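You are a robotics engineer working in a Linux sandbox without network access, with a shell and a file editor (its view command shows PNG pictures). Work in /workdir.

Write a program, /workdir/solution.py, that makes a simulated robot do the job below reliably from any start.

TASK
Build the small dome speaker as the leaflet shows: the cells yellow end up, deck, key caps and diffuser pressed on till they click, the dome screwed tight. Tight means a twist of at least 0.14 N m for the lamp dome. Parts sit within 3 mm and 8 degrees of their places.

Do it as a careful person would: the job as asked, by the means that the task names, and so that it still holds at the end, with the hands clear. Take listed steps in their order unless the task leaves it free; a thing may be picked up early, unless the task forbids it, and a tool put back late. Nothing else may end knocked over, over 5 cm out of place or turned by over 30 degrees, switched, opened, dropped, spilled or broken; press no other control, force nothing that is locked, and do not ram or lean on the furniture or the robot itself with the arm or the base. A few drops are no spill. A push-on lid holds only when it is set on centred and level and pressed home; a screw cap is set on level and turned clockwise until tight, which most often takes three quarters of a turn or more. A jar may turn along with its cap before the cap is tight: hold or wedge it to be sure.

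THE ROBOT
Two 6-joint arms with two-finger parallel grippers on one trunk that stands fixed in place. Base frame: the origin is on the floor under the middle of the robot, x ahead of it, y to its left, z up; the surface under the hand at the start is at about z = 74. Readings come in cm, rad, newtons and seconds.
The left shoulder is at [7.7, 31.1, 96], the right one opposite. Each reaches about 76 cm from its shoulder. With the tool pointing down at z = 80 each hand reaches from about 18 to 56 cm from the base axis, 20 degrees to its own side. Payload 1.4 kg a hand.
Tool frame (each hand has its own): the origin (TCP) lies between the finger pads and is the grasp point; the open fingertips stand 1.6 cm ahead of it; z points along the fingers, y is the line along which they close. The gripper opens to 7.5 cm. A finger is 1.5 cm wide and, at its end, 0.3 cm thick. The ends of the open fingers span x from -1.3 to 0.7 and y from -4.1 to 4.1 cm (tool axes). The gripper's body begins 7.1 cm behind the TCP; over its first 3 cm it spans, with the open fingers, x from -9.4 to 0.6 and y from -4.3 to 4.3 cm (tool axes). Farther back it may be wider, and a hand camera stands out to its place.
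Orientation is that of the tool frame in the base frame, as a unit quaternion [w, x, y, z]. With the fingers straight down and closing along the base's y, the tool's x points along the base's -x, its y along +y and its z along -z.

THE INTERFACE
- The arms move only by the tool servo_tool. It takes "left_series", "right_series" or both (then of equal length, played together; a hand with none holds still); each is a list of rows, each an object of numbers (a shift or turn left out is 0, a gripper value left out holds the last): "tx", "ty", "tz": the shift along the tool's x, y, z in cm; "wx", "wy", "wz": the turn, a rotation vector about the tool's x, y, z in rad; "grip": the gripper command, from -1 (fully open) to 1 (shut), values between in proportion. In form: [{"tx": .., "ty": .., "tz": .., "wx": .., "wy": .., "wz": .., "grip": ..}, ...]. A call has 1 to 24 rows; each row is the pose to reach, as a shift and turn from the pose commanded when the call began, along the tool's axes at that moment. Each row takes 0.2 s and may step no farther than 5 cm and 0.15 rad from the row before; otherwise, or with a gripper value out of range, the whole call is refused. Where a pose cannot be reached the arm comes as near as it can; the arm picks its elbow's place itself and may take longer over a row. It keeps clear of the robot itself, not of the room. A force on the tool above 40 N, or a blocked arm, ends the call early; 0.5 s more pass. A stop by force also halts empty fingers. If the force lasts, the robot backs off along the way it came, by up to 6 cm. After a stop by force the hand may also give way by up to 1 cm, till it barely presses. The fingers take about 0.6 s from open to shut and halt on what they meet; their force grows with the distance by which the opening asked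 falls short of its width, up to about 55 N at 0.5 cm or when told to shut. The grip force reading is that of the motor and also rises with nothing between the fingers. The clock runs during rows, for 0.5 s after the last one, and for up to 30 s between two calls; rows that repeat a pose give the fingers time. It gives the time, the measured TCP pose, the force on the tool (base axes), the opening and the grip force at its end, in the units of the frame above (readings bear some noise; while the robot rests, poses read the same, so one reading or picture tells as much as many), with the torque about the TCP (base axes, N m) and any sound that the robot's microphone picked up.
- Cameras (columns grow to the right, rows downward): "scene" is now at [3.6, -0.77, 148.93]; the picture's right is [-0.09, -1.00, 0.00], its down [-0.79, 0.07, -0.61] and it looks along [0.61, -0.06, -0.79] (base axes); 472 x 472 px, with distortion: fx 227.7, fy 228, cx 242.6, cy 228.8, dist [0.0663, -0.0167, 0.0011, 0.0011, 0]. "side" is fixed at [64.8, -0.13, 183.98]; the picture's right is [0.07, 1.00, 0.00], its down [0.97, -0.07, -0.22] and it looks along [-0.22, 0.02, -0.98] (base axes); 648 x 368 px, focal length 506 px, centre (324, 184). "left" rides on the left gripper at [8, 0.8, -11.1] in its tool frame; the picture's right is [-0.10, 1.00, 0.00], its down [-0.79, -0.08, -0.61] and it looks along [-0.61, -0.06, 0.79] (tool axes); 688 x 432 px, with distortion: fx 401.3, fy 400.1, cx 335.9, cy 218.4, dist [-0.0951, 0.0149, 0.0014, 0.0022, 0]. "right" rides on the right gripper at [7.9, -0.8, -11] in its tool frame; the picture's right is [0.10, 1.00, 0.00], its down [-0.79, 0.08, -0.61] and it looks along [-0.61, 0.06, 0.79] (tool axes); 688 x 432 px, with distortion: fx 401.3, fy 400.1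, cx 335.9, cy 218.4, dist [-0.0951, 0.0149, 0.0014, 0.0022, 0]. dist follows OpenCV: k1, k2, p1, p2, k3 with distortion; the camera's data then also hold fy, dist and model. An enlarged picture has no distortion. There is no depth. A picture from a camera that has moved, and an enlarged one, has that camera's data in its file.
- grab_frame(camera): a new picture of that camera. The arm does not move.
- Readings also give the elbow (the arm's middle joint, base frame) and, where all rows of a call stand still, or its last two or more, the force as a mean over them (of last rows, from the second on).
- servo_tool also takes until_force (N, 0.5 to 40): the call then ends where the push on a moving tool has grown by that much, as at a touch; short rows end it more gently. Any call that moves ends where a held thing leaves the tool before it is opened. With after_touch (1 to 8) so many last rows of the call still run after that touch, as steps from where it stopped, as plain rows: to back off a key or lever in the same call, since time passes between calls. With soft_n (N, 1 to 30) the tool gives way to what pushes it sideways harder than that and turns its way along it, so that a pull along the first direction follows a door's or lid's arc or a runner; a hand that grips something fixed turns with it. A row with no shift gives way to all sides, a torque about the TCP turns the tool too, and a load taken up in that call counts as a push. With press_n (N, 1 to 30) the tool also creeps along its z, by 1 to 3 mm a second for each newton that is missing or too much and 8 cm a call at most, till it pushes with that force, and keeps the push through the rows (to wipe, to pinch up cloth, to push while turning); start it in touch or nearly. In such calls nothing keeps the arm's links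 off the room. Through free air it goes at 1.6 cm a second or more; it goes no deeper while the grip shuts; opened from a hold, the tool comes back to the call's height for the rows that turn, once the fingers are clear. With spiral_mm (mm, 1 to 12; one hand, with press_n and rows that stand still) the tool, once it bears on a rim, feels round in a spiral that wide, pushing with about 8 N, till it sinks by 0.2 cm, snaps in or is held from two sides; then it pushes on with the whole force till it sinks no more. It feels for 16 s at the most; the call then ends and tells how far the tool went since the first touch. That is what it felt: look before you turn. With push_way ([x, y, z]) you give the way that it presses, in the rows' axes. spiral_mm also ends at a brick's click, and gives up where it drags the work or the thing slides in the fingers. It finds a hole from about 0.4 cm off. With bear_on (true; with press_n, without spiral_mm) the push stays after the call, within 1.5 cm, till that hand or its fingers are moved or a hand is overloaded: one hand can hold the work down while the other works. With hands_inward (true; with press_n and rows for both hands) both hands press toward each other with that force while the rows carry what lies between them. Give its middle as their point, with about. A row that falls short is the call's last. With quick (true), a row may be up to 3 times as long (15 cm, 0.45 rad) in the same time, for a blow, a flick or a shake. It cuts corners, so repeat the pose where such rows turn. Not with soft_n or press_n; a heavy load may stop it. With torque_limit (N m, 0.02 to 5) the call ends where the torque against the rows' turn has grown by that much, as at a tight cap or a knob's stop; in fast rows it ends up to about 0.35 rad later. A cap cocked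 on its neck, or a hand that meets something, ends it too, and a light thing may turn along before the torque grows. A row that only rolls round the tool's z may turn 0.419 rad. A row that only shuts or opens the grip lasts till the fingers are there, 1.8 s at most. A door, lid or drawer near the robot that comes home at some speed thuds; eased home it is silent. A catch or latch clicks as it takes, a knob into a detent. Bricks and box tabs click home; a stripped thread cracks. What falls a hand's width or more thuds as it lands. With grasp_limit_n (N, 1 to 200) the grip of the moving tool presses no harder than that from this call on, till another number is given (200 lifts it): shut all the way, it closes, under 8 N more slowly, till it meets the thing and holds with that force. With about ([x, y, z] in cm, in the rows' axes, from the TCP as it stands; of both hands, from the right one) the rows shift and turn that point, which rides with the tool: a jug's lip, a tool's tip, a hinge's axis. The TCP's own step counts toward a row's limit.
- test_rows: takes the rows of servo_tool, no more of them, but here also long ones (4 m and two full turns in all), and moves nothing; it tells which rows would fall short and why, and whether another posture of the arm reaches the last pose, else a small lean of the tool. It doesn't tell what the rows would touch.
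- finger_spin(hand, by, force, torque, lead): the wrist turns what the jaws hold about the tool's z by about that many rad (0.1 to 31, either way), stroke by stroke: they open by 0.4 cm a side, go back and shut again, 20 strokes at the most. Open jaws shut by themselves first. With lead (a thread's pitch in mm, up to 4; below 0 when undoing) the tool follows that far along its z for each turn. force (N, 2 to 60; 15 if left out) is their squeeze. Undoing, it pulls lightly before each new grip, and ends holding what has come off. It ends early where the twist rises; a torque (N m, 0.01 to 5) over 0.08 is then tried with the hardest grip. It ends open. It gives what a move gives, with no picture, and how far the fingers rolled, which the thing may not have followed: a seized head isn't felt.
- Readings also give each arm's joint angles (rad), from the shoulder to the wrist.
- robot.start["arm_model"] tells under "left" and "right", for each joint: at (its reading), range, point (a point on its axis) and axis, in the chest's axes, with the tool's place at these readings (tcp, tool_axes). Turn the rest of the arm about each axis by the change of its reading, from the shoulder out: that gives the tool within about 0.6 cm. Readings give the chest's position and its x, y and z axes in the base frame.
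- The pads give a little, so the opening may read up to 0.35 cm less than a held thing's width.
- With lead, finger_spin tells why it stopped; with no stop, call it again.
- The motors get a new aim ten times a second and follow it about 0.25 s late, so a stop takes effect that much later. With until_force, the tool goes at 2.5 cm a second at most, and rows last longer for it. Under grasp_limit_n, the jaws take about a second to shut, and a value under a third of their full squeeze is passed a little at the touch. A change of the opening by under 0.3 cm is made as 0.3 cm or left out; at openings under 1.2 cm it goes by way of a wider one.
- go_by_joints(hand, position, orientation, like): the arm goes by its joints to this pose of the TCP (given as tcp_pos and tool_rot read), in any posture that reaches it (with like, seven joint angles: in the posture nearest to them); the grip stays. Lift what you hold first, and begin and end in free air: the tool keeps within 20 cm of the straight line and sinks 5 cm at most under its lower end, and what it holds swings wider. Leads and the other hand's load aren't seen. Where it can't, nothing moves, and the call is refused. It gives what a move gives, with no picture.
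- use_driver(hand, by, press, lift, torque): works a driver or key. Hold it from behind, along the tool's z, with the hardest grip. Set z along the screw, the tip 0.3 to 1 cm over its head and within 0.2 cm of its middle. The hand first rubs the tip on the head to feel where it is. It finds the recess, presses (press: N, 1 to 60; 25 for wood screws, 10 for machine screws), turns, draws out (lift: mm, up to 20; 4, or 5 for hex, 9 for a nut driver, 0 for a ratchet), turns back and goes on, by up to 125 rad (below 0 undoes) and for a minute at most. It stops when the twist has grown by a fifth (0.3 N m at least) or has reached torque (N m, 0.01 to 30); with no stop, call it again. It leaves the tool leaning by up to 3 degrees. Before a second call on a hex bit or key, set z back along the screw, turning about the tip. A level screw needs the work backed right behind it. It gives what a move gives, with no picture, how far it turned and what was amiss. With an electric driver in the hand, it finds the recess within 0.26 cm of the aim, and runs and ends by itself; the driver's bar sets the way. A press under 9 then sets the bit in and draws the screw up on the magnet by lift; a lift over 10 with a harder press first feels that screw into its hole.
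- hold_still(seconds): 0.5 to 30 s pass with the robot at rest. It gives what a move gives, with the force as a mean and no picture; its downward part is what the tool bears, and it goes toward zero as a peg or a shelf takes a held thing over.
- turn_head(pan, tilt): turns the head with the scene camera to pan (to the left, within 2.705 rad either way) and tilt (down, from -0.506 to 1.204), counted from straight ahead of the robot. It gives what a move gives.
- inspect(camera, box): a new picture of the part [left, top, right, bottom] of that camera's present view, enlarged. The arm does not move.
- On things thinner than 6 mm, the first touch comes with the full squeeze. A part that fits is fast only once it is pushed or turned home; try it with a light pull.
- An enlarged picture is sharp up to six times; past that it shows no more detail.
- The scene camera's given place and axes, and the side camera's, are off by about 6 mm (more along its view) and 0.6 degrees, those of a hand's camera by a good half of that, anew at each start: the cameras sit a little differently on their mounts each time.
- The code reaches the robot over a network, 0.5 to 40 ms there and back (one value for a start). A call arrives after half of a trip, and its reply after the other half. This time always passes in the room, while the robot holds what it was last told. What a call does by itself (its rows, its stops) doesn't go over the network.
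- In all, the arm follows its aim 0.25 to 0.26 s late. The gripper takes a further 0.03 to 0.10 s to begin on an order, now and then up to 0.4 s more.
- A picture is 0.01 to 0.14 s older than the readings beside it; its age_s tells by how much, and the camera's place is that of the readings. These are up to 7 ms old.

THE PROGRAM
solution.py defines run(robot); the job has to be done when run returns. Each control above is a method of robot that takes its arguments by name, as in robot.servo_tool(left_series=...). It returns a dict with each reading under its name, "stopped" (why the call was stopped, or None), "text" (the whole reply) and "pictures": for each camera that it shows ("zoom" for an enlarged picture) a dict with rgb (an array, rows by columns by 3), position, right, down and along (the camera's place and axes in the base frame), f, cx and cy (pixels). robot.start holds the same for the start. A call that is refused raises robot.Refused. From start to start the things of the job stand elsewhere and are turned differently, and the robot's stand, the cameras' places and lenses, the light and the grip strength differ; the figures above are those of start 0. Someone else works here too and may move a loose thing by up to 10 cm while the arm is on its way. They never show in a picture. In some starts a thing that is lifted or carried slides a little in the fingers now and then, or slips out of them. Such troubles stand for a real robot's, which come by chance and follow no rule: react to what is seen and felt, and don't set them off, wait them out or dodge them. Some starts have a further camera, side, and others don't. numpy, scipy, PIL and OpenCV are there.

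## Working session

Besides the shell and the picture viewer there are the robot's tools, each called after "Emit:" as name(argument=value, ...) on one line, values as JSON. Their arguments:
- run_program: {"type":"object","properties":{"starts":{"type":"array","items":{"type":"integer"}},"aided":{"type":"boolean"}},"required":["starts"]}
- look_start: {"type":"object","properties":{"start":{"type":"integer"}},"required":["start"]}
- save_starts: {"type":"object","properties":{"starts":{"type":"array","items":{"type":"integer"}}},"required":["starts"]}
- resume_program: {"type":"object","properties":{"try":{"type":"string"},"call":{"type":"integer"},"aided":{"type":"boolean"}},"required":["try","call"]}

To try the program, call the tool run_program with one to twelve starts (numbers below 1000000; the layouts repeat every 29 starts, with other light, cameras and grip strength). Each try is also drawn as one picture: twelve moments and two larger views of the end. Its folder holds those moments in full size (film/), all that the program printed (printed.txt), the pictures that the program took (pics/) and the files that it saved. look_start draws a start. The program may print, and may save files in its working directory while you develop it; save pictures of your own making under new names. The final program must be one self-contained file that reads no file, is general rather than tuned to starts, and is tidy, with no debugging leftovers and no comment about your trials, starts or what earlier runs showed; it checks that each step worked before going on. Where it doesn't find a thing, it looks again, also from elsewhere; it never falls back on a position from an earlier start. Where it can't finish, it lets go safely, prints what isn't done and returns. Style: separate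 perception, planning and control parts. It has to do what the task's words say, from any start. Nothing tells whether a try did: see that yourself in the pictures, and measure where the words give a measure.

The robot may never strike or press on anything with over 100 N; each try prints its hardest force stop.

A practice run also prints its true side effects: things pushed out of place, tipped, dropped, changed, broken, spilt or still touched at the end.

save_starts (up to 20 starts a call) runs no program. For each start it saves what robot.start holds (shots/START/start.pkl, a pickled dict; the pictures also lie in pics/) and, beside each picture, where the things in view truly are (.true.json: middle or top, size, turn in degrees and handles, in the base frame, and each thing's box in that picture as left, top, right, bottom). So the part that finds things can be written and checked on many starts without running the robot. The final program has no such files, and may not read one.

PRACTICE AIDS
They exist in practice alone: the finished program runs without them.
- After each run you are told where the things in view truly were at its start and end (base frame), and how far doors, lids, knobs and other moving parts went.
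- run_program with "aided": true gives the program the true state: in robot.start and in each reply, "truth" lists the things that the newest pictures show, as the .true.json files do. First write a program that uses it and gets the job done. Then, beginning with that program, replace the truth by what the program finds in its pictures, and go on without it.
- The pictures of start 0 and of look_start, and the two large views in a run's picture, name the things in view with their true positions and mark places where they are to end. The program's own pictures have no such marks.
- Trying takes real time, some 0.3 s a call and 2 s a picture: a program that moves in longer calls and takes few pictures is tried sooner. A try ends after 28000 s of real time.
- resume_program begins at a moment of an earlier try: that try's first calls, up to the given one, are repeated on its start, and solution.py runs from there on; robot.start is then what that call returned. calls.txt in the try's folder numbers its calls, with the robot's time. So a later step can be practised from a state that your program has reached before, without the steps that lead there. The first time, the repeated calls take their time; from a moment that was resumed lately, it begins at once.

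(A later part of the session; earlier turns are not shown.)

Emit:
run_program(starts=[20,21,22,23,24,25,26,27,28,6,11,17], aided=true)

```text
start 20: the program ran to its end; ended at 1526 s after 1169 calls; force stops 0; side effects: none; picture: runs/029_start20/film.png
truly, at the start (base frame, cm): speaker foot middle [57.6, 1.3, 79.2], turned -98.0 degrees; battery cell middle [44.7, 22.7, 76.1], turned -90.0 degrees; battery cell middle [44.7, 17.2, 76.1], turned -90.0 degrees; circuit board middle [54.0, 23.2, 75.1], turned -65.0 degrees; spacer sleeve middle [44.7, 33.7, 75.2], turned -90.0 degrees; spacer sleeve middle [44.7, 28.2, 75.2], turned -90.0 degrees; speaker driver middle [54.0, 35.2, 75.4], turned -120.0 degrees; grille sleeve middle [55.0, -39.5, 78.9], turned -86.0 degrees; lamp deck middle [54.3, -25.1, 75.4], turned -51.0 degrees; power key cap middle [44.5, -21.2, 74.9], turned -86.0 degrees; light key cap middle [44.8, -25.7, 74.9], turned -86.0 degrees; light diffuser middle [46.0, -43.2, 76.3], turned -86.0 degrees; lamp dome middle [46.3, -33.3, 77.6], turned -86.0 degrees; left speaker tray middle [50.5, 27.7, 74.7], turned -90.0 degrees; right speaker tray middle [51.2, -31.8, 74.7], turned -86.0 degrees
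truly, at the end (base frame, cm): speaker foot middle [31.6, 0.2, 79.2], turned -93.0 degrees; battery cell middle [44.7, 22.7, 76.1], turned -90.0 degrees; battery cell middle [44.3, 17.1, 76.1], turned -91.0 degrees; circuit board middle [54.6, 22.9, 75.1], turned 40.0 degrees; spacer sleeve middle [44.7, 33.7, 75.2], turned -90.0 degrees; spacer sleeve middle [44.7, 28.2, 75.2], turned -90.0 degrees; speaker driver middle [54.0, 35.1, 75.4], turned 0.0 degrees; grille sleeve middle [52.3, -18.5, 79.9], turned -62.0 degrees; lamp deck middle [54.7, -22.3, 75.4], turned -51.0 degrees; power key cap middle [28.5, -20.1, 74.5], turned 22.0 degrees; light diffuser middle [46.5, -40.6, 76.3], turned -90.0 degrees; lamp dome middle [46.8, -30.8, 77.6], turned -110.0 degrees; left speaker tray middle [50.5, 27.7, 74.7], turned -90.0 degrees; right speaker tray middle [51.6, -29.0, 74.7], turned -86.0 degrees
grille FAILED the grille is not where it was
deck FAILED the deck is nowhere to be seen

start 21: the program ran to its end; ended at 3655 s after 2068 calls; force stops 0; side effects: lamp dome does not stay where it was left; lamp driver does not stay where it was left; picture: runs/029_start21/film.png
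truly, at the start (base frame, cm): speaker foot middle [57.3, -8.9, 79.2], turned -60.0 degrees; battery cell middle [44.7, 12.7, 76.1], turned -90.0 degrees; battery cell middle [44.7, 7.2, 76.1], turned -90.0 degrees; circuit board middle [54.0, 13.2, 75.1], turned -65.0 degrees; spacer sleeve middle [44.7, 23.7, 75.2], turned -90.0 degrees; spacer sleeve middle [44.7, 18.2, 75.2], turned -90.0 degrees; speaker driver middle [54.0, 25.2, 75.4], turned -120.0 degrees; grille sleeve middle [56.1, -45.6, 78.9], turned -78.0 degrees; lamp deck middle [53.2, -31.4, 75.4], turned -43.0 degrees; power key cap middle [43.0, -29.1, 74.9], turned -78.0 degrees; light diffuser middle [47.7, -50.5, 76.3], turned -78.0 degrees; lamp dome middle [46.6, -40.8, 77.6], turned -78.0 degrees; right speaker tray middle [51.2, -38.5, 74.7], turned -78.0 degrees; left speaker tray middle [50.5, 17.7, 74.7], turned -90.0 degrees
truly, at the end (base frame, cm): speaker foot middle [31.0, -0.6, 79.2], turned -71.0 degrees; battery cell middle [45.3, 13.5, 76.2], turned -86.0 degrees; battery cell middle [45.1, 8.1, 76.2], turned -130.0 degrees; circuit board middle [54.4, 14.3, 75.1], turned -64.0 degrees; spacer sleeve middle [44.4, 24.6, 75.2], turned -88.0 degrees; spacer sleeve middle [44.6, 19.1, 75.2], turned -88.0 degrees; speaker driver middle [47.9, 13.1, 77.7], turned -98.0 degrees; grille sleeve middle [59.7, -25.4, 79.9], turned -80.0 degrees; lamp deck middle [57.7, -29.3, 75.4], turned -54.0 degrees; power key cap middle [47.7, -25.0, 74.9], turned -120.0 degrees; light key cap middle [47.7, -29.6, 74.9], turned -89.0 degrees; light diffuser middle [51.4, -26.4, 75.5], turned -11.0 degrees; lamp dome middle [55.2, 1.7, 74.7], turned -71.0 degrees; right speaker tray middle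 [54.3, -35.9, 74.7], turned -89.0 degrees; left speaker tray middle [50.4, 18.9, 74.7], turned -88.0 degrees
driver FAILED the driver is nowhere to be seen
grille FAILED the grille is nowhere to be seen
deck FAILED the deck is nowhere to be seen
diffuser FAILED the diffuser is out of reach
dome FAILED the dome is not where it was

start 22: the program ran to its end; ended at 1711 s after 1349 calls; force stops 0; side effects: none; picture: runs/029_start22/film.png
truly, at the start (base frame, cm): speaker foot middle [57.9, -1.4, 79.2], turned 132.0 degrees; battery cell middle [44.7, 22.7, 76.1], turned -90.0 degrees; battery cell middle [44.7, 17.2, 76.1], turned -90.0 degrees; circuit board middle [54.0, 23.2, 75.1], turned -65.0 degrees; spacer sleeve middle [44.7, 33.7, 75.2], turned -90.0 degrees; spacer sleeve middle [44.7, 28.2, 75.2], turned -90.0 degrees; speaker driver middle [54.0, 35.2, 75.4], turned -120.0 degrees; grille sleeve middle [51.2, -37.4, 78.9], turned -98.0 degrees; lamp deck middle [53.5, -23.1, 75.4], turned -63.0 degrees; power key cap middle [44.8, -17.3, 74.9], turned -98.0 degrees; light key cap middle [44.1, -21.7, 74.9], turned -98.0 degrees; light diffuser middle [41.6, -39.1, 76.3], turned -98.0 degrees; lamp dome middle [44.0, -29.5, 77.6], turned -98.0 degrees; right speaker tray middle [49.1, -29.0, 74.7], turned -98.0 degrees; left speaker tray middle [50.5, 27.7, 74.7], turned -90.0 degrees
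truly, at the end (base frame, cm): speaker foot middle [32.6, -0.2, 79.2], turned -79.0 degrees; battery cell middle [29.9, 20.0, 74.9], turned 157.0 degrees; battery cell middle [44.7, 17.2, 76.1], turned -90.0 degrees; circuit board middle [54.1, 23.2, 75.1], turned -5.0 degrees; spacer sleeve middle [44.7, 33.7, 75.2], turned -90.0 degrees; spacer sleeve middle [44.8, 28.2, 75.2], turned -87.0 degrees; speaker driver middle [54.1, 35.2, 75.4], turned -119.0 degrees; grille sleeve middle [51.1, -37.3, 78.9], turned -82.0 degrees; lamp deck middle [53.7, -23.0, 75.4], turned -63.0 degrees; power key cap middle [42.0, -16.1, 74.9], turned -111.0 degrees; light key cap middle [40.3, -14.5, 74.5], turned -85.0 degrees; light diffuser middle [41.4, -38.6, 76.3], turned -102.0 degrees; lamp dome middle [48.6, -17.9, 77.3], turned -138.0 degrees; right speaker tray middle [49.2, -28.9, 74.7], turned -99.0 degrees; left speaker tray middle [50.5, 27.7, 74.7], turned -90.0 degrees
foot OK
cell FAILED the right hand has no free way
yellow key cap FAILED the yellow key cap is out of reach
dome FAILED the dome is not under the hand

start 23: the program ran to its end; ended at 1807 s after 1327 calls; force stops 0; side effects: none; picture: runs/029_start23/film.png
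truly, at the start (base frame, cm): speaker foot middle [56.2, 2.4, 79.2], turned 160.0 degrees; battery cell middle [44.7, 22.7, 76.1], turned -90.0 degrees; battery cell middle [44.7, 17.2, 76.1], turned -90.0 degrees; circuit board middle [54.0, 23.2, 75.1], turned -65.0 degrees; spacer sleeve middle [44.7, 33.7, 75.2], turned -90.0 degrees; spacer sleeve middle [44.7, 28.2, 75.2], turned -90.0 degrees; speaker driver middle [54.0, 35.2, 75.4], turned -120.0 degrees; grille sleeve middle [55.3, -40.2, 78.9], turned -81.0 degrees; lamp deck middle [53.4, -25.8, 75.4], turned -46.0 degrees; power key cap middle [43.3, -22.8, 74.9], turned -81.0 degrees; light diffuser middle [46.6, -44.5, 76.3], turned -81.0 degrees; lamp dome middle [46.1, -34.7, 77.6], turned -81.0 degrees; right speaker tray middle [50.9, -32.8, 74.7], turned -81.0 degrees; left speaker tray middle [50.5, 27.7, 74.7], turned -90.0 degrees
truly, at the end (base frame, cm): speaker foot middle [31.3, 0.7, 79.2], turned -100.0 degrees; battery cell middle [30.3, -18.5, 75.8], turned -172.0 degrees; battery cell middle [44.3, 17.2, 76.1], turned -88.0 degrees; circuit board middle [54.0, 23.1, 75.1], turned 41.0 degrees; spacer sleeve middle [44.7, 33.7, 75.2], turned -90.0 degrees; spacer sleeve middle [44.7, 28.2, 75.2], turned -90.0 degrees; speaker driver middle [54.2, 35.1, 75.4], turned 15.0 degrees; grille sleeve middle [56.7, -39.1, 78.9], turned -62.0 degrees; lamp deck middle [54.1, -25.0, 75.4], turned -105.0 degrees; power key cap middle [44.5, -22.2, 74.9], turned -80.0 degrees; light key cap middle [45.2, -26.8, 74.9], turned -78.0 degrees; light diffuser middle [52.9, -33.9, 75.5], turned -39.0 degrees; lamp dome middle [17.7, -9.2, 76.9], turned -104.0 degrees; right speaker tray middle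 [50.9, -32.8, 74.7], turned -81.0 degrees; left speaker tray middle [50.5, 27.7, 74.7], turned -90.0 degrees
diffuser FAILED the diffuser is out of reach
dome FAILED the dome is nowhere to be seen

start 24: the program ran to its end; ended at 1143 s after 947 calls; force stops 0; side effects: none; picture: runs/029_start24/film.png
truly, at the start (base frame, cm): speaker foot middle [51.1, -4.3, 79.2], turned -94.0 degrees; battery cell middle [44.7, 17.7, 76.1], turned -90.0 degrees; battery cell middle [44.7, 12.2, 76.1], turned -90.0 degrees; circuit board middle [54.0, 18.2, 75.1], turned -65.0 degrees; spacer sleeve middle [44.7, 28.7, 75.2], turned -90.0 degrees; spacer sleeve middle [44.7, 23.2, 75.2], turned -90.0 degrees; speaker driver middle [54.0, 30.2, 75.4], turned -120.0 degrees; grille sleeve middle [55.4, -41.1, 78.9], turned -85.0 degrees; lamp deck middle [54.4, -26.7, 75.4], turned -50.0 degrees; power key cap middle [44.5, -23.0, 74.9], turned -85.0 degrees; light key cap middle [44.9, -27.5, 74.9], turned -85.0 degrees; light diffuser middle [46.5, -44.9, 76.3], turned -85.0 degrees; lamp dome middle [46.6, -35.1, 77.6], turned -85.0 degrees; right speaker tray middle [51.5, -33.4, 74.7], turned -85.0 degrees; left speaker tray middle [50.5, 22.7, 74.7], turned -90.0 degrees
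truly, at the end (base frame, cm): speaker foot middle [31.0, 0.9, 79.2], turned -77.0 degrees; battery cell middle [45.0, 17.8, 76.1], turned -95.0 degrees; battery cell middle [42.6, 10.3, 75.3], turned -48.0 degrees; circuit board middle [54.1, 18.2, 75.1], turned -65.0 degrees; spacer sleeve middle [44.7, 28.7, 75.2], turned -90.0 degrees; spacer sleeve middle [44.8, 23.2, 75.2], turned -84.0 degrees; speaker driver middle [53.8, 30.3, 75.4], turned -90.0 degrees; grille sleeve middle [55.9, -40.6, 78.9], turned -47.0 degrees; lamp deck middle [54.9, -26.7, 75.4], turned -83.0 degrees; light key cap middle [45.4, -27.2, 74.9], turned -86.0 degrees; light diffuser middle [46.2, -44.5, 76.3], turned -149.0 degrees; lamp dome middle [41.0, 2.5, 74.7], turned -60.0 degrees; right speaker tray middle [51.9, -33.6, 74.7], turned -89.0 degrees; left speaker tray middle [50.5, 22.7, 74.7], turned -90.0 degrees
dome FAILED the dome is not where it was

start 25: the program ran to its end; ended at 1282 s after 1084 calls; force stops 0; side effects: none; picture: runs/029_start25/film.png
truly, at the start (base frame, cm): speaker foot middle [63.5, -11.0, 79.2], turned 73.0 degrees; battery cell middle [49.7, 17.7, 76.1], turned -90.0 degrees; battery cell middle [49.7, 12.2, 76.1], turned -90.0 degrees; circuit board middle [59.0, 18.2, 75.1], turned -65.0 degrees; spacer sleeve middle [49.7, 28.7, 75.2], turned -90.0 degrees; spacer sleeve middle [49.7, 23.2, 75.2], turned -90.0 degrees; speaker driver middle [59.0, 30.2, 75.4], turned -120.0 degrees; grille sleeve middle [57.6, -45.5, 78.9], turned -100.0 degrees; lamp deck middle [60.3, -31.3, 75.4], turned -65.0 degrees; light diffuser middle [48.0, -46.9, 76.3], turned -100.0 degrees; lamp dome middle [50.7, -37.5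, 77.6], turned -100.0 degrees; left speaker tray middle [55.5, 22.7, 74.7], turned -90.0 degrees; right speaker tray middle [55.8, -37.1, 74.7], turned -100.0 degrees
truly, at the end (base frame, cm): speaker foot middle [32.4, -0.4, 79.2], turned -91.0 degrees; battery cell middle [49.8, 17.6, 76.1], turned -87.0 degrees; battery cell middle [50.0, 11.9, 76.1], turned -131.0 degrees; circuit board middle [59.1, 18.0, 75.1], turned -20.0 degrees; spacer sleeve middle [49.7, 28.7, 75.2], turned -90.0 degrees; spacer sleeve middle [49.8, 23.1, 75.2], turned -97.0 degrees; speaker driver middle [58.9, 30.0, 75.4], turned -135.0 degrees; grille sleeve middle [57.6, -45.7, 78.9], turned -96.0 degrees; lamp deck middle [60.2, -31.4, 75.4], turned -124.0 degrees; power key cap middle [51.8, -25.2, 74.9], turned -105.0 degrees; light key cap middle [51.0, -29.7, 74.9], turned -100.0 degrees; light diffuser middle [48.1, -46.8, 76.3], turned -103.0 degrees; lamp dome middle [50.8, -37.6, 77.6], turned -113.0 degrees; right speaker tray middle [55.8, -37.1, 74.7], turned -100.0 degrees; left speaker tray middle [55.5, 22.7, 74.7], turned -90.0 degrees
foot OK

start 26: the program ran to its end; ended at 1106 s after 903 calls; force stops 0; side effects: none; picture: runs/029_start26/film.png
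truly, at the start (base frame, cm): speaker foot middle [57.1, -2.5, 79.2], turned 6.0 degrees; battery cell middle [44.7, 22.7, 76.1], turned -90.0 degrees; battery cell middle [44.7, 17.2, 76.1], turned -90.0 degrees; circuit board middle [54.0, 23.2, 75.1], turned -65.0 degrees; spacer sleeve middle [44.7, 33.7, 75.2], turned -90.0 degrees; spacer sleeve middle [44.7, 28.2, 75.2], turned -90.0 degrees; speaker driver middle [54.0, 35.2, 75.4], turned -120.0 degrees; grille sleeve middle [53.3, -41.1, 78.9], turned -92.0 degrees; lamp deck middle [54.1, -26.6, 75.4], turned -57.0 degrees; power key cap middle [44.8, -21.8, 74.9], turned -92.0 degrees; light key cap middle [44.6, -26.3, 74.9], turned -92.0 degrees; light diffuser middle [44.0, -43.7, 76.3], turned -92.0 degrees; lamp dome middle [45.4, -34.0, 77.6], turned -92.0 degrees; right speaker tray middle [50.4, -33.0, 74.7], turned -92.0 degrees; left speaker tray middle [50.5, 27.7, 74.7], turned -90.0 degrees
truly, at the end (base frame, cm): speaker foot middle [32.1, -0.5, 79.2], turned -70.0 degrees; battery cell middle [46.0, 22.4, 76.1], turned -89.0 degrees; battery cell middle [44.7, 17.2, 76.1], turned -90.0 degrees; circuit board middle [54.1, 23.2, 75.1], turned -5.0 degrees; spacer sleeve middle [44.7, 33.7, 75.2], turned -90.0 degrees; spacer sleeve middle [44.7, 28.2, 75.2], turned -92.0 degrees; speaker driver middle [54.0, 35.2, 75.4], turned -90.0 degrees; grille sleeve middle [54.2, -40.8, 78.9], turned -177.0 degrees; lamp deck middle [54.4, -26.5, 75.4], turned -117.0 degrees; light key cap middle [44.3, -26.8, 74.9], turned -84.0 degrees; light diffuser middle [44.4, -43.7, 76.3], turned -107.0 degrees; lamp dome middle [45.5, -34.0, 77.6], turned -109.0 degrees; left speaker tray middle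 [50.5, 27.7, 74.7], turned -90.0 degrees; right speaker tray middle [50.4, -32.9, 74.7], turned -92.0 degrees
foot OK

start 27: the program ran to its end; ended at 3418 s after 1853 calls; force stops 0; side effects: none; picture: runs/029_start27/film.png
truly, at the start (base frame, cm): speaker foot middle [57.6, 2.9, 79.2], turned 43.0 degrees; battery cell middle [44.7, 22.7, 76.1], turned -90.0 degrees; battery cell middle [44.7, 17.2, 76.1], turned -90.0 degrees; circuit board middle [54.0, 23.2, 75.1], turned -65.0 degrees; spacer sleeve middle [44.7, 33.7, 75.2], turned -90.0 degrees; spacer sleeve middle [44.7, 28.2, 75.2], turned -90.0 degrees; speaker driver middle [54.0, 35.2, 75.4], turned -120.0 degrees; grille sleeve middle [53.7, -38.8, 78.9], turned -92.0 degrees; lamp deck middle [54.5, -24.4, 75.4], turned -57.0 degrees; power key cap middle [45.2, -19.5, 74.9], turned -92.0 degrees; light key cap middle [45.0, -24.0, 74.9], turned -92.0 degrees; light diffuser middle [44.4, -41.5, 76.3], turned -92.0 degrees; lamp dome middle [45.7, -31.7, 77.6], turned -92.0 degrees; right speaker tray middle [50.8, -30.7, 74.7], turned -92.0 degrees; left speaker tray middle [50.5, 27.7, 74.7], turned -90.0 degrees
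truly, at the end (base frame, cm): speaker foot middle [32.3, 0.5, 79.2], turned -80.0 degrees; battery cell middle [44.7, 22.7, 76.1], turned -90.0 degrees; battery cell middle [45.5, 17.5, 76.1], turned -100.0 degrees; circuit board middle [54.1, 23.1, 75.1], turned -5.0 degrees; spacer sleeve middle [44.7, 33.7, 75.2], turned -90.0 degrees; spacer sleeve middle [44.7, 28.2, 75.2], turned -90.0 degrees; speaker driver middle [51.3, 24.9, 76.4], turned -109.0 degrees; grille sleeve middle [52.1, -24.4, 79.7], turned -109.0 degrees; lamp deck middle [54.8, -24.3, 75.4], turned -57.0 degrees; light key cap middle [45.5, -24.0, 74.9], turned -91.0 degrees; light diffuser middle [44.4, -41.4, 76.3], turned -85.0 degrees; lamp dome middle [46.1, -32.2, 77.6], turned 59.0 degrees; left speaker tray middle [50.5, 27.7, 74.7], turned -90.0 degrees; right speaker tray middle [50.8, -30.7, 74.7], turned -92.0 degrees
foot OK
driver FAILED the driver is not where it was
grille FAILED the grille is nowhere to be seen
deck FAILED the deck is nowhere to be seen

start 28: the program ran to its end; ended at 1477 s after 1023 calls; force stops 0; side effects: none; picture: runs/029_start28/film.png
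truly, at the start (base frame, cm): speaker foot middle [49.7, -10.7, 79.2], turned -94.0 degrees; battery cell middle [44.7, 12.7, 76.1], turned -90.0 degrees; battery cell middle [44.7, 7.2, 76.1], turned -90.0 degrees; circuit board middle [54.0, 13.2, 75.1], turned -65.0 degrees; spacer sleeve middle [44.7, 23.7, 75.2], turned -90.0 degrees; spacer sleeve middle [44.7, 18.2, 75.2], turned -90.0 degrees; speaker driver middle [54.0, 25.2, 75.4], turned -120.0 degrees; grille sleeve middle [54.9, -50.6, 78.9], turned -83.0 degrees; lamp deck middle [53.4, -36.2, 75.4], turned -48.0 degrees; light key cap middle [44.0, -37.3, 74.9], turned -83.0 degrees; light diffuser middle [46.1, -54.7, 76.3], turned -83.0 degrees; lamp dome middle [45.9, -44.8, 77.6], turned -83.0 degrees; right speaker tray middle [50.7, -43.1, 74.7], turned -83.0 degrees; left speaker tray middle [50.5, 17.7, 74.7], turned -90.0 degrees
truly, at the end (base frame, cm): speaker foot middle [31.3, -0.4, 79.2], turned -81.0 degrees; battery cell middle [44.7, 12.7, 76.1], turned -90.0 degrees; battery cell middle [44.7, 7.2, 76.1], turned -90.0 degrees; circuit board middle [54.9, 12.9, 75.1], turned -96.0 degrees; spacer sleeve middle [44.9, 23.7, 75.2], turned -23.0 degrees; spacer sleeve middle [46.1, 23.4, 75.2], turned -47.0 degrees; speaker driver middle [54.1, 25.1, 75.4], turned -45.0 degrees; grille sleeve middle [53.1, -19.0, 78.7], turned 9.0 degrees; lamp deck middle [53.2, -36.1, 75.4], turned -63.0 degrees; power key cap middle [43.5, -32.8, 74.9], turned -83.0 degrees; light key cap middle [44.0, -37.3, 74.9], turned -83.0 degrees; light diffuser middle [46.0, -54.4, 76.3], turned -85.0 degrees; lamp dome middle [45.8, -44.9, 77.6], turned -87.0 degrees; right speaker tray middle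 [50.7, -43.0, 74.7], turned -83.0 degrees; left speaker tray middle [50.5, 17.7, 74.7], turned -90.0 degrees
grille FAILED the grille is not where it was

start 6: the program ran to its end; ended at 1336 s after 1150 calls; force stops 0; side effects: none; picture: runs/029_start6/film.png
truly, at the start (base frame, cm): speaker foot middle [54.3, -13.7, 79.2], turned -90.0 degrees; battery cell middle [49.7, 7.7, 76.1], turned -90.0 degrees; battery cell middle [49.7, 2.2, 76.1], turned -90.0 degrees; circuit board middle [59.0, 8.2, 75.1], turned -65.0 degrees; spacer sleeve middle [49.7, 18.7, 75.2], turned -90.0 degrees; spacer sleeve middle [49.7, 13.2, 75.2], turned -90.0 degrees; speaker driver middle [59.0, 20.2, 75.4], turned -120.0 degrees; grille sleeve middle [59.7, -55.2, 78.9], turned -94.0 degrees; lamp deck middle [60.9, -40.7, 75.4], turned -59.0 degrees; power key cap middle [51.8, -35.6, 74.9], turned -94.0 degrees; light key cap middle [51.5, -40.1, 74.9], turned -94.0 degrees; light diffuser middle [50.3, -57.5, 76.3], turned -94.0 degrees; lamp dome middle [51.9, -47.8, 77.6], turned -94.0 degrees; right speaker tray middle [57.0, -47.0, 74.7], turned -94.0 degrees; left speaker tray middle [55.5, 12.7, 74.7], turned -90.0 degrees
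truly, at the end (base frame, cm): speaker foot middle [32.6, -0.4, 79.2], turned -80.0 degrees; battery cell middle [49.4, 7.4, 76.1], turned -90.0 degrees; battery cell middle [49.7, 2.3, 76.1], turned -90.0 degrees; circuit board middle [59.4, 8.0, 75.1], turned -20.0 degrees; spacer sleeve middle [49.7, 18.7, 75.2], turned -90.0 degrees; spacer sleeve middle [48.3, 12.0, 75.2], turned -89.0 degrees; speaker driver middle [59.1, 20.1, 75.4], turned -105.0 degrees; grille sleeve middle [59.8, -55.0, 78.9], turned -98.0 degrees; lamp deck middle [61.1, -39.7, 75.4], turned -70.0 degrees; power key cap middle [51.9, -35.5, 74.9], turned -98.0 degrees; light key cap middle [51.7, -40.1, 74.9], turned -2.0 degrees; light diffuser middle [50.4, -57.4, 76.3], turned 176.0 degrees; lamp dome middle [51.2, -47.9, 77.6], turned -98.0 degrees; right speaker tray middle [57.0, -47.0, 74.7], turned -94.0 degrees
foot OK

start 11: the program ran to its end; ended at 975 s after 792 calls; force stops 0; side effects: none; picture: runs/029_start11/film.png
truly, at the start (base frame, cm): speaker foot middle [50.9, -11.8, 79.2], turned 117.0 degrees; battery cell middle [49.7, 17.7, 76.1], turned -90.0 degrees; battery cell middle [49.7, 12.2, 76.1], turned -90.0 degrees; circuit board middle [59.0, 18.2, 75.1], turned -65.0 degrees; speaker driver middle [59.0, 30.2, 75.4], turned -120.0 degrees; grille sleeve middle [56.5, -44.6, 78.9], turned -97.0 degrees; lamp deck middle [58.6, -30.2, 75.4], turned -62.0 degrees; light diffuser middle [47.1, -46.5, 76.3], turned -97.0 degrees; lamp dome middle [49.2, -36.9, 77.6], turned -97.0 degrees; right speaker tray middle [54.3, -36.3, 74.7], turned -97.0 degrees; left speaker tray middle [55.5, 22.7, 74.7], turned -90.0 degrees
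truly, at the end (base frame, cm): speaker foot middle [32.7, -0.2, 79.2], turned -90.0 degrees; battery cell middle [49.3, 17.6, 76.1], turned -86.0 degrees; battery cell middle [52.8, 12.3, 76.1], turned -92.0 degrees; circuit board middle [59.9, 18.0, 75.1], turned -7.0 degrees; speaker driver middle [59.2, 30.3, 75.4], turned 75.0 degrees; grille sleeve middle [56.6, -44.6, 78.9], turned -45.0 degrees; lamp deck middle [59.0, -30.0, 75.4], turned 153.0 degrees; power key cap middle [49.6, -24.4, 74.9], turned -98.0 degrees; light key cap middle [48.5, -24.9, 74.9], turned 5.0 degrees; light diffuser middle [47.3, -46.4, 76.3], turned -131.0 degrees; lamp dome middle [49.6, -36.8, 77.6], turned 167.0 degrees; right speaker tray middle [54.3, -36.3, 74.7], turned -97.0 degrees; left speaker tray middle [55.5, 22.7, 74.7], turned -90.0 degrees

start 17: the program ran to its end; ended at 1319 s after 954 calls; force stops 0; side effects: none; picture: runs/029_start17/film.png
truly, at the start (base frame, cm): speaker foot middle [51.6, -12.0, 79.2], turned 125.0 degrees; battery cell middle [49.7, 17.7, 76.1], turned -90.0 degrees; battery cell middle [49.7, 12.2, 76.1], turned -90.0 degrees; circuit board middle [59.0, 18.2, 75.1], turned -65.0 degrees; spacer sleeve middle [49.7, 28.7, 75.2], turned -90.0 degrees; speaker driver middle [59.0, 30.2, 75.4], turned -120.0 degrees; grille sleeve middle [57.1, -43.6, 78.9], turned -95.0 degrees; lamp deck middle [58.7, -29.1, 75.4], turned -60.0 degrees; light diffuser middle [47.7, -45.8, 76.3], turned -95.0 degrees; lamp dome middle [49.5, -36.1, 77.6], turned -95.0 degrees; left speaker tray middle [55.5, 22.7, 74.7], turned -90.0 degrees; right speaker tray middle [54.6, -35.3, 74.7], turned -95.0 degrees
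truly, at the end (base frame, cm): speaker foot middle [31.9, 7.8, 79.2], turned -89.0 degrees; battery cell middle [49.7, 17.7, 76.1], turned -90.0 degrees; battery cell middle [50.9, 11.8, 76.1], turned -154.0 degrees; circuit board middle [59.2, 18.1, 75.1], turned -5.0 degrees; spacer sleeve middle [49.7, 28.7, 75.2], turned -90.0 degrees; speaker driver middle [58.8, 30.1, 75.4], turned -180.0 degrees; grille sleeve middle [57.3, -43.8, 78.9], turned -46.0 degrees; lamp deck middle [58.7, -29.3, 75.4], turned -30.0 degrees; power key cap middle [49.6, -23.8, 74.9], turned -96.0 degrees; light key cap middle [49.2, -28.3, 74.9], turned -95.0 degrees; light diffuser middle [53.4, -39.2, 75.5], turned -69.0 degrees; lamp dome middle [49.8, -36.3, 77.6], turned -106.0 degrees; right speaker tray middle [54.7, -35.3, 74.7], turned -95.0 degrees; left speaker tray middle [55.5, 22.7, 74.7], turned -90.0 degrees
diffuser FAILED the diffuser is not under the hand
```

```bash
cd /workdir; cp dev/bak/final_027.py solution.py; grep -h RESULT runs/029_*/log.txt | sed 's/^\[[^]]*\] RESULT //; s/ [0-9]*$//' | sort | uniq -c; cat > dev/res.py <<'EOF'
import sys,glob,re
for f in sorted(glob.glob(sys.argv[1]+'/log.txt')):
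    seg=[]
    for l in open(f):
        seg.append(l.rstrip())
        if 'RESULT' in l:
            if ' OK' not in l:
                print('==',f.split('/')[1],l.strip())
                tr=[re.sub(r'.*TROUBLE (the )?','',x) for x in seg if 'TROUBLE' in x]
                print('   ',[x for x in seg if 'FAULT' in x][:1],'|'.join(t[-22:] for t in tr))
                fd=[x for x in seg if ' find ' in x]
                for x in fd[:3]: print('   ',x[:170])
            seg=[]
EOF
python3 dev/res.py 'runs/029_*'
```

```text
     12 board OK
     11 cell OK
      1 cell the right hand has no free way
      8 deck OK
      3 deck the deck is nowhere to be seen
      9 diffuser OK
      1 diffuser the diffuser is not under the hand
      2 diffuser the diffuser is out of reach
      8 dome OK
      1 dome the dome is not under the hand
      2 dome the dome is not where it was
      1 dome the dome is nowhere to be seen
     10 driver OK
      1 driver the driver is not where it was
      1 driver the driver is nowhere to be seen
      5 foot OK
      8 grille OK
      2 grille the grille is not where it was
      2 grille the grille is nowhere to be seen
      9 red key cap OK
      7 spacer OK
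      7 yellow key cap OK
      1 yellow key cap the yellow key cap is out of reach
== 029_start17 [845 1172s] RESULT diffuser the diffuser is not under the hand 181
    ['[692 845s] FAULT slip at [ 49.74 -27.08  87.77] row 6 of 19'] was stopped on its way|er is not where it was|er is not where it was|er is not where it was|er is not where it was| is not under the hand| is not under the hand
    [709 859s] find diffuser True [ 53.17 -33.13  75.59] 50 [0.65 0.76 0.06] [([53.3, -38.9, 75.5], 90)]
    [716 892s] find diffuser False [ 53.17 -33.13  75.59] 50 [0.65 0.76 0.06] [([53.3, -38.9, 75.5], 90)]
    [730 907s] find diffuser True [46.98 10.74 75.62] 91 [-0.02  1.    0.08] [([53.3, -38.9, 75.5], 90)]
== 029_start20 [466 674s] RESULT grille the grille is not where it was 218
    ['[279 360s] FAULT slip at [ 48.6  -18.41  94.46] row 8 of 15'] was stopped on its way|le is not where it was|le is not where it was|le is not where it was|le is not where it was|le is not where it was|le is not where it was
    [295 373s] find grille False [0.63 4.56 4.25] 23 [-0.28 -0.01 -0.96] [([50.7, -23.0, 79.9], 14)]
    [300 387s] find grille True [ 67.79 -53.28  79.1 ] -2 [ 0.17 -0.13  0.98] [([50.7, -23.0, 79.9], 14)]
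    [307 400s] find grille False [ 67.79 -53.28  79.1 ] -2 [ 0.17 -0.13  0.98] [([50.7, -23.0, 79.9], 14)]
== 029_start20 [784 1095s] RESULT deck the deck is nowhere to be seen 308
    [] ck is not where it was| is nowhere to be seen| is nowhere to be seen| is nowhere to be seen| is nowhere to be seen| is nowhere to be seen| is nowhere to be seen
    [498 716s] find grille True [ 52.85 -18.2   79.68] 120 [-0.11  0.21  0.97] [([52.3, -18.5, 79.9], 14)]
    [498 716s] find deck False [ 55.16 -24.79   1.24] -51 [0. 0. 1.]
    [498 716s] find red key cap True [ 45.68 -18.36  74.56] 0 [-0. -0.  1.]
== 029_start21 [744 1403s] RESULT driver the driver is nowhere to be seen 328
    ['[442 508s] FAULT slip at [45.9  11.38 84.95] row 7 of 15'] was stopped on its way| is nowhere to be seen| is nowhere to be seen| is nowhere to be seen| is nowhere to be seen| is nowhere to be seen| is nowhere to be seen
    [459 523s] find driver False [-0.08 -0.    1.64] -30 [-0.07 -0.   -1.  ] [([47.8, 12.1, 77.7], 39)]
    [463 545s] find driver False [-0.08 -0.    1.64] -30 [-0.07 -0.   -1.  ] [([47.8, 12.1, 77.7], 39)]
    [466 560s] find driver False [-0.08 -0.    1.64] -30 [-0.07 -0.   -1.  ] [([47.8, 12.1, 77.7], 39)]
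== 029_start21 [1073 2051s] RESULT grille the grille is nowhere to be seen 321
    ['[782 1444s] FAULT slip at [ 49.17 -15.55  91.35] row 8 of 18'] was stopped on its way| is nowhere to be seen|le is not where it was| is nowhere to be seen| is nowhere to be seen| is nowhere to be seen| is nowhere to be seen
    [799 1458s] find grille False [ 0.62 -4.57  4.07] -15 [-0.28  0.01 -0.96] [([53.7, -28.1, 79.9], 13)]
    [799 1458s] find driver False [-0.08 -0.    1.63] -30 [-0.07 -0.   -1.  ] [([47.8, 12.1, 77.7], 39)]
    [802 1489s] find grille False [ 0.62 -4.57  4.07] -15 [-0.28  0.01 -0.96] [([53.7, -28.1, 79.9], 13)]
== 029_start21 [1401 2577s] RESULT deck the deck is nowhere to be seen 320
    []  is not under the hand| is nowhere to be seen| is nowhere to be seen| is nowhere to be seen| is nowhere to be seen| is nowhere to be seen| is nowhere to be seen
    [1109 2090s] find grille True [ 60.92 -24.1   79.63] 60 [0.11 0.21 0.97] [([59.7, -25.4, 79.9], 14)]
    [1109 2090s] find driver False [-0.08 -0.    1.63] -30 [-0.07 -0.   -1.  ] [([47.8, 12.1, 77.7], 39)]
    [1109 2090s] find deck False [ 54.52 -30.26   1.22] -41 [0. 0. 1.]
== 029_start21 [1872 3344s] RESULT diffuser the diffuser is out of reach 179
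    ['[1722 3000s] FAULT slip at [ 49.25 -23.94  88.03] row 7 of 17'] was stopped on its way|ffuser is out of reach|er is not where it was|ffuser is out of reach|ffuser is out of reach|er is not where it was|ffuser is out of reach
    [1738 3013s] find driver False [-0.07 -0.    1.63] -30 [-0.07 -0.   -1.  ] [([47.8, 12.1, 77.7], 39)]
    [1738 3013s] find deck False [ 54.36 -30.42   1.32] -41 [0. 0. 1.]
    [1738 3013s] find diffuser True [ 52.45 -25.19  75.32] -91 [-0.01 -1.   -0.04] [([51.4, -26.4, 75.5], 90)]
== 029_start21 [2050 3631s] RESULT dome the dome is not where it was 168
    ['[1915 3400s] FAULT slip at [41.68 -9.37 89.03] row 10 of 15'] was stopped on its way|me is not where it was|me is not where it was|me is not where it was|me is not where it was|me is not where it was|me is not where it was
    [1931 3414s] find deck False [ 54.35 -30.41   1.33] -41 [0. 0. 1.]
    [1931 3414s] find dome True [ 35.04 -22.05  77.56] 120 [-0.08  0.07  0.99] [([34.4, -22.9, 74.7], 180)]
    [1931 3414s] find diffuser True [ 54.58 -22.37  75.44] -118 [-0.47 -0.88 -0.01] [([51.4, -26.4, 75.5], 90)]
== 029_start22 [355 487s] RESULT cell the right hand has no free way 228
    ['[153 214s] FAULT slip at [38.54 10.13 87.74] row 12 of 23'] was stopped on its way| is not under the hand|cell is out of reach|t hand has no free way|t hand has no free way|t hand has no free way|t hand has no free way
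    [171 231s] find cell True [40.39 10.17 74.95] -90 [ 0.01 -1.   -0.03] [([41.0, 10.3, 74.9], 90), ([44.7, 17.2, 76.1], 0)]
    [178 246s] find cell True [40.36 10.17 75.11] -89 [ 0.02 -1.   -0.04] [([41.0, 10.3, 74.9], 90), ([44.7, 17.2, 76.1], 0)]
    [217 286s] find cell True [28.94 20.06 74.88] -114 [-0.41 -0.91 -0.  ] [([29.9, 20.0, 74.9], 90), ([44.7, 17.2, 76.1], 0)]
== 029_start22 [1050 1291s] RESULT yellow key cap the yellow key cap is out of reach 237
    ['[836 1050s] FAULT slip at [34.87 -8.19 86.37] row 6 of 9'] was stopped on its way|ver the yellow key cap| is not under the hand|ver the yellow key cap| is not under the hand|ver the yellow key cap|ey cap is out of reach
    [852 1064s] find yellow key cap True [ 39.36 -14.63  74.67] -7 [0. 0. 1.] [([40.3, -14.5, 74.5], 0)]
    [860 1083s] find yellow key cap True [ 39.19 -14.81  74.54] -7 [0. 0. 1.] [([40.3, -14.5, 74.5], 0)]
    [1044 1278s] find diffuser True [ 40.44 -39.05  76.  ] -0 [-0.  0.  1.]
== 029_start22 [1331 1688s] RESULT dome the dome is not under the hand 188
    ['[1170 1446s] FAULT slip at [ 39.24 -11.77  88.13] row 10 of 17'] was stopped on its way| is not under the hand| is not under the hand| is not under the hand| is not under the hand| is not under the hand| is not under the hand
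    [1186 1459s] find dome True [ 47.79 -18.25  76.76] -53 [ 0.6  -0.79 -0.13] [([48.6, -17.9, 77.3], 99)]
    [1186 1459s] find red key cap True [ 41.04 -16.35  74.65] 75 [-0.  0.  1.]
    [1196 1478s] find dome True [ 47.9  -18.25  76.72] -64 [ 0.44 -0.89  0.11] [([48.6, -17.9, 77.3], 99)]
== 029_start23 [1050 1408s] RESULT diffuser the diffuser is out of reach 182
    ['[894 1075s] FAULT slip at [ 46.06 -27.78  88.25] row 6 of 16'] was stopped on its way| is not under the hand|ffuser is out of reach|er is not where it was|er is not where it was|ffuser is out of reach|ffuser is out of reach
    [910 1088s] find yellow key cap True [ 44.39 -28.59  75.04] -120 [-0. -0.  1.]
    [910 1088s] find diffuser True [ 56.13 -21.23  75.56] 61 [ 0.48  0.88 -0.01] [([52.9, -33.9, 75.5], 90)]
    [917 1125s] find diffuser True [ 51.9  -22.06  76.52] 6 [1.   0.1  0.01] [([52.9, -33.9, 75.5], 90)]
== 029_start23 [1311 1795s] RESULT dome the dome is nowhere to be seen 251
    ['[1150 1556s] FAULT slip at [ 41.09 -14.08  88.14] row 11 of 19'] me is not where it was| held up over the dome|was stopped on its way|dome is out of reach|me is not where it was| is nowhere to be seen| is nowhere to be seen
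    [1082 1450s] find dome True [ 45.17 -36.37  77.7 ] 0 [-0. -0.  1.]
    [1082 1450s] find diffuser True [ 51.87 -36.14  75.58] -121 [-0.52 -0.86  0.02] [([52.9, -33.9, 75.5], 90)]
    [1167 1571s] find dome True [ 19.64 -10.51  77.72] 51 [0.01 0.06 1.  ] [([17.7, -9.2, 76.9], 103)]
== 029_start24 [929 1123s] RESULT dome the dome is not where it was 188
    ['[768 926s] FAULT slip at [ 44.74 -19.8   85.42] row 6 of 15'] was stopped on its way| is not under the hand| is not under the hand| is not under the hand|me is not where it was|me is not where it was|me is not where it was
    [786 941s] find dome True [ 32.52 -29.75  77.25] 179 [-0.08  0.09  0.99] [([32.4, -30.0, 74.7], 180)]
    [786 941s] find cell False [45.05 12.27  1.93] 0 [ 0. -0.  1.]
    [794 958s] find dome True [ 34.06 -28.1   76.77] 179 [-0.02 -0.01  1.  ] [([33.6, -28.0, 74.7], 180)]
== 029_start27 [632 1300s] RESULT driver the driver is not where it was 341
    ['[316 405s] FAULT slip at [47.42 16.03 84.96] row 7 of 15'] was stopped on its way|er is not where it was|er is not where it was|er is not where it was|er is not where it was| is nowhere to be seen|er is not where it was
    [332 419s] find driver False [-0.05  0.01  1.59] -94 [-0.07  0.   -1.  ] [([51.3, 24.9, 76.4], 15)]
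    [336 441s] find driver False [-0.05  0.01  1.59] -94 [-0.07  0.   -1.  ] [([51.3, 24.9, 76.4], 15)]
    [339 454s] find driver False [-0.05  0.01  1.59] -94 [-0.07  0.   -1.  ] [([51.3, 24.9, 76.4], 15)]
== 029_start27 [983 2069s] RESULT grille the grille is nowhere to be seen 342
    ['[668 1349s] FAULT slip at [ 46.35 -10.56  94.64] row 8 of 16'] was stopped on its way| is nowhere to be seen| is nowhere to be seen|le is not where it was|le is not where it was| is nowhere to be seen| is nowhere to be seen
    [685 1363s] find grille False [ 0.76 -4.59  4.33] 4 [-0.28  0.02 -0.96] [([49.5, -25.1, 79.9], 14)]
    [685 1363s] find driver False [ 23.6  -51.16   1.52] -1 [ 0.07 -0.22  0.97] [([51.3, 24.9, 76.4], 15)]
    [688 1392s] find grille False [ 0.76 -4.59  4.33] 4 [-0.28  0.02 -0.96] [([49.5, -25.1, 79.9], 14)]
== 029_start27 [1277 2569s] RESULT deck the deck is nowhere to be seen 286
    []  is not under the hand|ck is not where it was| is nowhere to be seen| is nowhere to be seen| is nowhere to be seen| is nowhere to be seen| is nowhere to be seen
    [1020 2111s] find grille False [ 58.78 -75.01   5.86] -2 [ 0.18 -0.18  0.97] [([51.0, -27.3, 79.9], 14)]
    [1020 2111s] find driver False [ 23.66 -51.2    1.55] -1 [ 0.07 -0.22  0.97] [([51.3, 24.9, 76.4], 15)]
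    [1041 2159s] find grille True [ 52.69 -23.93  79.36] -180 [-0.19 -0.01  0.98] [([51.8, -24.5, 79.7], 11)]
== 029_start28 [744 1108s] RESULT grille the grille is not where it was 339
    ['[435 523s] FAULT slip at [ 49.95 -15.45  91.71] row 9 of 19'] was stopped on its way|le is not where it was|le is not where it was|le is not where it was|le is not where it was|le is not where it was|le is not where it was
    [452 538s] find grille True [ 52.09 -17.16  78.96] 61 [-0.03  0.21  0.98] [([52.0, -19.2, 78.7], 90)]
    [459 557s] find grille False [ 52.09 -17.16  78.96] 61 [-0.03  0.21  0.98] [([52.0, -19.2, 78.7], 90)]
    [473 571s] find grille False [ 52.09 -17.17   4.85] 61 [-0.03  0.21  0.98] [([52.0, -19.2, 78.7], 90)]
```

```bash
cd /workdir; seg(){ awk -v a=$2 -v b=$3 '{n=substr($1,2)+0} n>=a && n<=b' runs/029_start$1/log.txt | grep -v " h [a-z ]* OK" | cut -c1-${4:-175}; }; seg 22 178 262; echo; seg 22 860 935 | grep -v "travel . \[ *2[45]\. "; echo; seg 17 790 845 | grep -v "travel . \[ *2[45]\. "
```

```text
[178 246s] find cell True [40.36 10.17 75.11] -89 [ 0.02 -1.   -0.04] [([41.0, 10.3, 74.9], 90), ([44.7, 17.2, 76.1], 0)]
[179 246s]   sight p48 l cell OK sc 0.48 n 164 col 0.56 sur 0 d [-0.   -0.01 -0.01] [-0.2  0.1  0. ] err [-0.65 -0.13  0.22]  lean 92.4/90
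[184 258s] travel l [40.53 10.18 78.91] h1 t-10 miss [ 0.15 -0.04  0.1 ] gap 4.6
[185 258s]   sight p49 l cell OK sc 0.55 n 158 col 0.68 sur 3 d [-0.07 -0.13 -0.06] [ 1.2 -0.5  0. ] err [-0.79 -0.06  0.31]  lean 92.2/90
[190 262s] lower l to 1.60 left 1.59 miss [-0.03  0.04  1.59] [ 0.03  0.16 -0.33] F [ 3.1 -1.  -0.7]
[191 262s]   sight p50 l cell OK sc 0.56 n 155 col 0.70 sur 6 d [-0.02  0.06  0.02] [ 0.9 -0.8  0. ] err [-0.8  -0.08  0.24]  lean 92.1/90
[196 266s] lower l to 0.00 left -0.07 miss [ 0.12 -0.02 -0.07] [ 0.22 -0.26  0.02] F [-0.5 -1.2  1.3]
[197 268s] clamp gap 3.38
[199 269s]   sight p51 l cell OK sc 0.56 n 134 col 0.67 sur 5 d [0.15 0.05 0.08] [ 0.8 -1.6  0. ] err [-0.78 -0.14  0.27]  lean 92.1/91
[203 274s] travel l [29.27 19.97 77.97] h-23 t-10 miss [ 0.1  -0.19  0.22] gap 3.38
[204 274s]   sight p52 l cell OK sc 0.55 n 134 col 0.53 sur 0 d [0.08 0.05 0.01] [ 0.6 -0.  -0. ] err [-0.89  0.02  0.08]  lean 89.8/88
[209 279s] lower l to -1.00 left 0.12 miss [0.17 0.01 0.12] [ 0.01  0.03 -0.16] F [ 0.6 -0.5  8.3]
[213 283s]   sight p53 l cell OK sc 0.56 n 147 col 0.55 sur 0 d [-0.25 -0.18  0.02] [0.  1.3 0. ] err [-0.87  0.04  0.01]  lean 91.2/90
[216 286s] travel l [27.31 20.79 84.12] h-23 t10 miss [0.12 0.09 0.04] gap 4.17
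[217 286s] find cell True [28.94 20.06 74.88] -114 [-0.41 -0.91 -0.  ] [([29.9, 20.0, 74.9], 90), ([44.7, 17.2, 76.1], 0)]
[218 286s]   sight p55 l cell OK sc 0.49 n 159 col 0.61 sur 25 d [ 0.04  0.15 -0.02] [-1.7  1.8 -0.1] err [-0.93  0.06  0.04]  lean 91.8/90
[224 304s] travel l [28.69 19.41 78.44] h67 t36 miss [-0.06 -0.05  0.15] gap 2.98
[225 304s]   sight p56 l cell NO sc 0.42 n 149 col 0.20 sur -1/-1 d [ 0.1   0.04 -0.28] [ 1.2 -2.4  0.4] err [-0.93  0.06  0.04]  lean 91.8/90
[225 304s] TROUBLE the cell is not under the hand
[232 314s] travel l [25. 45. 98.] h34 t-0 miss [ 0.06 -0.15 -0.1 ] gap 2.98
[235 320s] travel r [ 24. -48.  98.] h-40 t-0 miss [ 0.16  0.16 -0.21] gap 7.5
[242 320s] STEP fit cell
[245 327s] travel r [ 22.92 -19.74  98.74] h65 t40 miss [ 0.32 -0.29  0.04] gap 7.5
[247 331s] travel l [27.5  20.71 84.02] h-23 t10 miss [0.19 0.04 0.19] gap 2.98
[248 331s] find cell True [30.06 19.4  73.11] -113 [-0.39 -0.92 -0.04] [([29.9, 20.0, 74.9], 90), ([44.7, 17.2, 76.1], 0)]
[249 331s]   sight p65 l cell OK2 sc 0.46 n 166 col 0.56 sur 43/15 d [-1.36 -0.78 -0.24] [-1.8  2.7  0.1] err [-0.26 -0.22 -0.98]  lean 94.4/90
[249 331s] TROUBLE the cell is out of reach
[253 342s] travel l [25. 45. 98.] h34 t-0 miss [-0.09 -0.04  0.14] gap 2.98
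[256 349s] travel r [ 24. -48.  98.] h-40 t-0 miss [ 0.2   0.27 -0.09] gap 7.5

[860 1083s] find yellow key cap True [ 39.19 -14.81  74.54] -7 [0. 0. 1.] [([40.3, -14.5, 74.5], 0)]
[861 1083s]   sight p213 r yellow key cap OK sc 0.67 n 74 col 0.73 sur 2 d [ 0.24  0.17 -0.35] [-0.2  0.4  0. ] err [-1.05 -0.27 -0.04]  lean 0.0/0
[864 1092s] travel r [ 39.09 -14.84  77.86] h23 t4 miss [-0.11  0.12  0.11] gap 2.4
[865 1092s]   sight p214 r yellow key cap OK sc 0.57 n 72 col 0.59 sur 1 d [ 0.15  0.09 -0.26] [-0.4  0.   0. ] err [-1.01 -0.26 -0.09]  lean 0.0/0
[871 1097s] lower r to 0.86 left 0.91 miss [-0.05 -0.14  0.91] [0.03 0.28 0.14] F [-1.5 -0.7  0.5]
[872 1097s]   sight p215 r yellow key cap OK sc 0.53 n 75 col 0.47 sur 3 d [ 0.16  0.06 -0.25] [-0.8  0.2  0. ] err [-0.99 -0.26 -0.13]  lean 0.0/0
[878 1102s] lower r to 0.00 left 0.81 miss [-0.06 -0.06  0.81] [0.15 0.3  0.13] F [-1.4 -0.4  8.4]
[878 1102s] TROUBLE the fingers were held up over the yellow key cap
[894 1115s] STEP fit yellow key cap
[897 1122s] travel l [22.78 19.1  98.73] h-65 t40 miss [ 0.17  0.12 -0.02] gap 7.47
[899 1127s] travel r [ 38.09 -15.32  80.85] h25 t20 miss [ 0.23 -0.29  0.44] gap 2.4
[900 1127s]   sight p223 r yellow key cap OK sc 0.67 n 74 col 0.77 sur 1 d [ 0.09  0.08 -0.19] [ 0.1  0.5 -0. ] err [-0.9  -0.22 -0.19]  lean 0.0/0
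[903 1132s] travel r [ 39.32 -14.87  77.7 ] h63 t4 miss [0.24 0.06 0.28] gap 2.4
[904 1132s]   sight p224 r yellow key cap OK sc 0.57 n 72 col 0.26 sur 2 d [-0.04  0.08 -0.12] [ 0.1  0.7 -0.1] err [-0.93 -0.23 -0.16]  lean 0.0/0
[914 1140s] lower r to 0.86 left 0.96 miss [-0.05 -0.03  0.96] [ 0.06 -0.04  0.14] F [-3.2 -0.1  6.3]
[915 1140s]   sight p225 r yellow key cap NO sc 0.44 n 73 col 0.15 sur -1/-1 d [ 0.11  0.02 -0.31] [-0.4  0.1  0.2] err [-0.93 -0.23 -0.16]  lean 0.0/0
[915 1140s] TROUBLE the yellow key cap is not under the hand
[932 1156s] STEP fit yellow key cap

[802 1068s] find diffuser True [ 46.52 -21.47  75.55] 84 [0.11 0.99 0.03] [([53.3, -38.9, 75.5], 90)]
[802 1068s] STEP fit diffuser
[806 1096s] travel l [21.39 27.61 99.07] h-65 t40 miss [0.12 0.07 0.07] gap 7.5
[810 1103s] travel r [ 45.85 -22.73  82.07] h62 t20 miss [ 0.06 -0.34  0.15] gap 3.38
[811 1103s] find diffuser True [ 46.2  -22.87  75.6 ] -93 [-0.06 -1.   -0.04] [([53.3, -38.9, 75.5], 90)]
[812 1103s]   sight p190 r diffuser OK sc 0.30 n 68 col 0.78 sur 1 d [-0.11 -0.03  0.11] [ 0.3 -2.1 -0. ] err [-7.13 15.96  0.21]  lean 91.0/90
[816 1114s] travel r [ 46.17 -22.94  79.69] h-4 t0 miss [0.13 0.06 0.23] gap 4.98
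[817 1114s]   sight p191 r diffuser NO sc 0.22 n 78 col 0.90 sur -1/-1 d [-0.17 -0.17 -0.76] [-0.8  1.2  0. ] err [-7.13 15.96  0.21]  lean 91.0/90
[817 1114s] TROUBLE the diffuser is not under the hand
[832 1126s]   sight p194 h diffuser NO sc 0.26 n 17 col 0.97 sur -1/-1 d [ 0.08 -0.07 -1.06] [-5.4  0.7 -0.2] err [-7.13 15.96  0.21]  lean 91.0/90
[832 1126s] find diffuser True [ 46.51 -21.47  75.55] 84 [0.11 0.99 0.03] [([53.3, -38.9, 75.5], 90)]
[832 1126s] STEP fit diffuser
[835 1156s] travel l [21.39 27.6  99.07] h-65 t40 miss [0.15 0.21 0.07] gap 7.5
[839 1163s] travel r [ 45.84 -22.73  82.07] h62 t20 miss [-0.06 -0.16  0.31] gap 3.38
[840 1163s] find diffuser True [ 46.22 -22.79  75.49] -93 [-0.06 -1.   -0.05] [([53.3, -38.9, 75.5], 90)]
[841 1163s]   sight p200 r diffuser OK sc 0.30 n 68 col 0.77 sur 1 d [-0.11 -0.03  0.14] [ 0.8 -4.2  0. ] err [-7.13 16.    0.16]  lean 89.8/90
[844 1172s] travel r [ 46.17 -22.9   79.62] h86 t0 miss [0.2  0.11 0.3 ] gap 3.38
[845 1172s]   sight p201 r diffuser NO sc 0.22 n 76 col 0.48 sur -1/-1 d [-0.07  0.07 -0.19] [-1.1 -1.6 -0.1] err [-7.13 16.    0.16]  lean 89.8/90
[845 1172s] TROUBLE the diffuser is not under the hand
[845 1172s] RESULT diffuser the diffuser is not under the hand 181
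```

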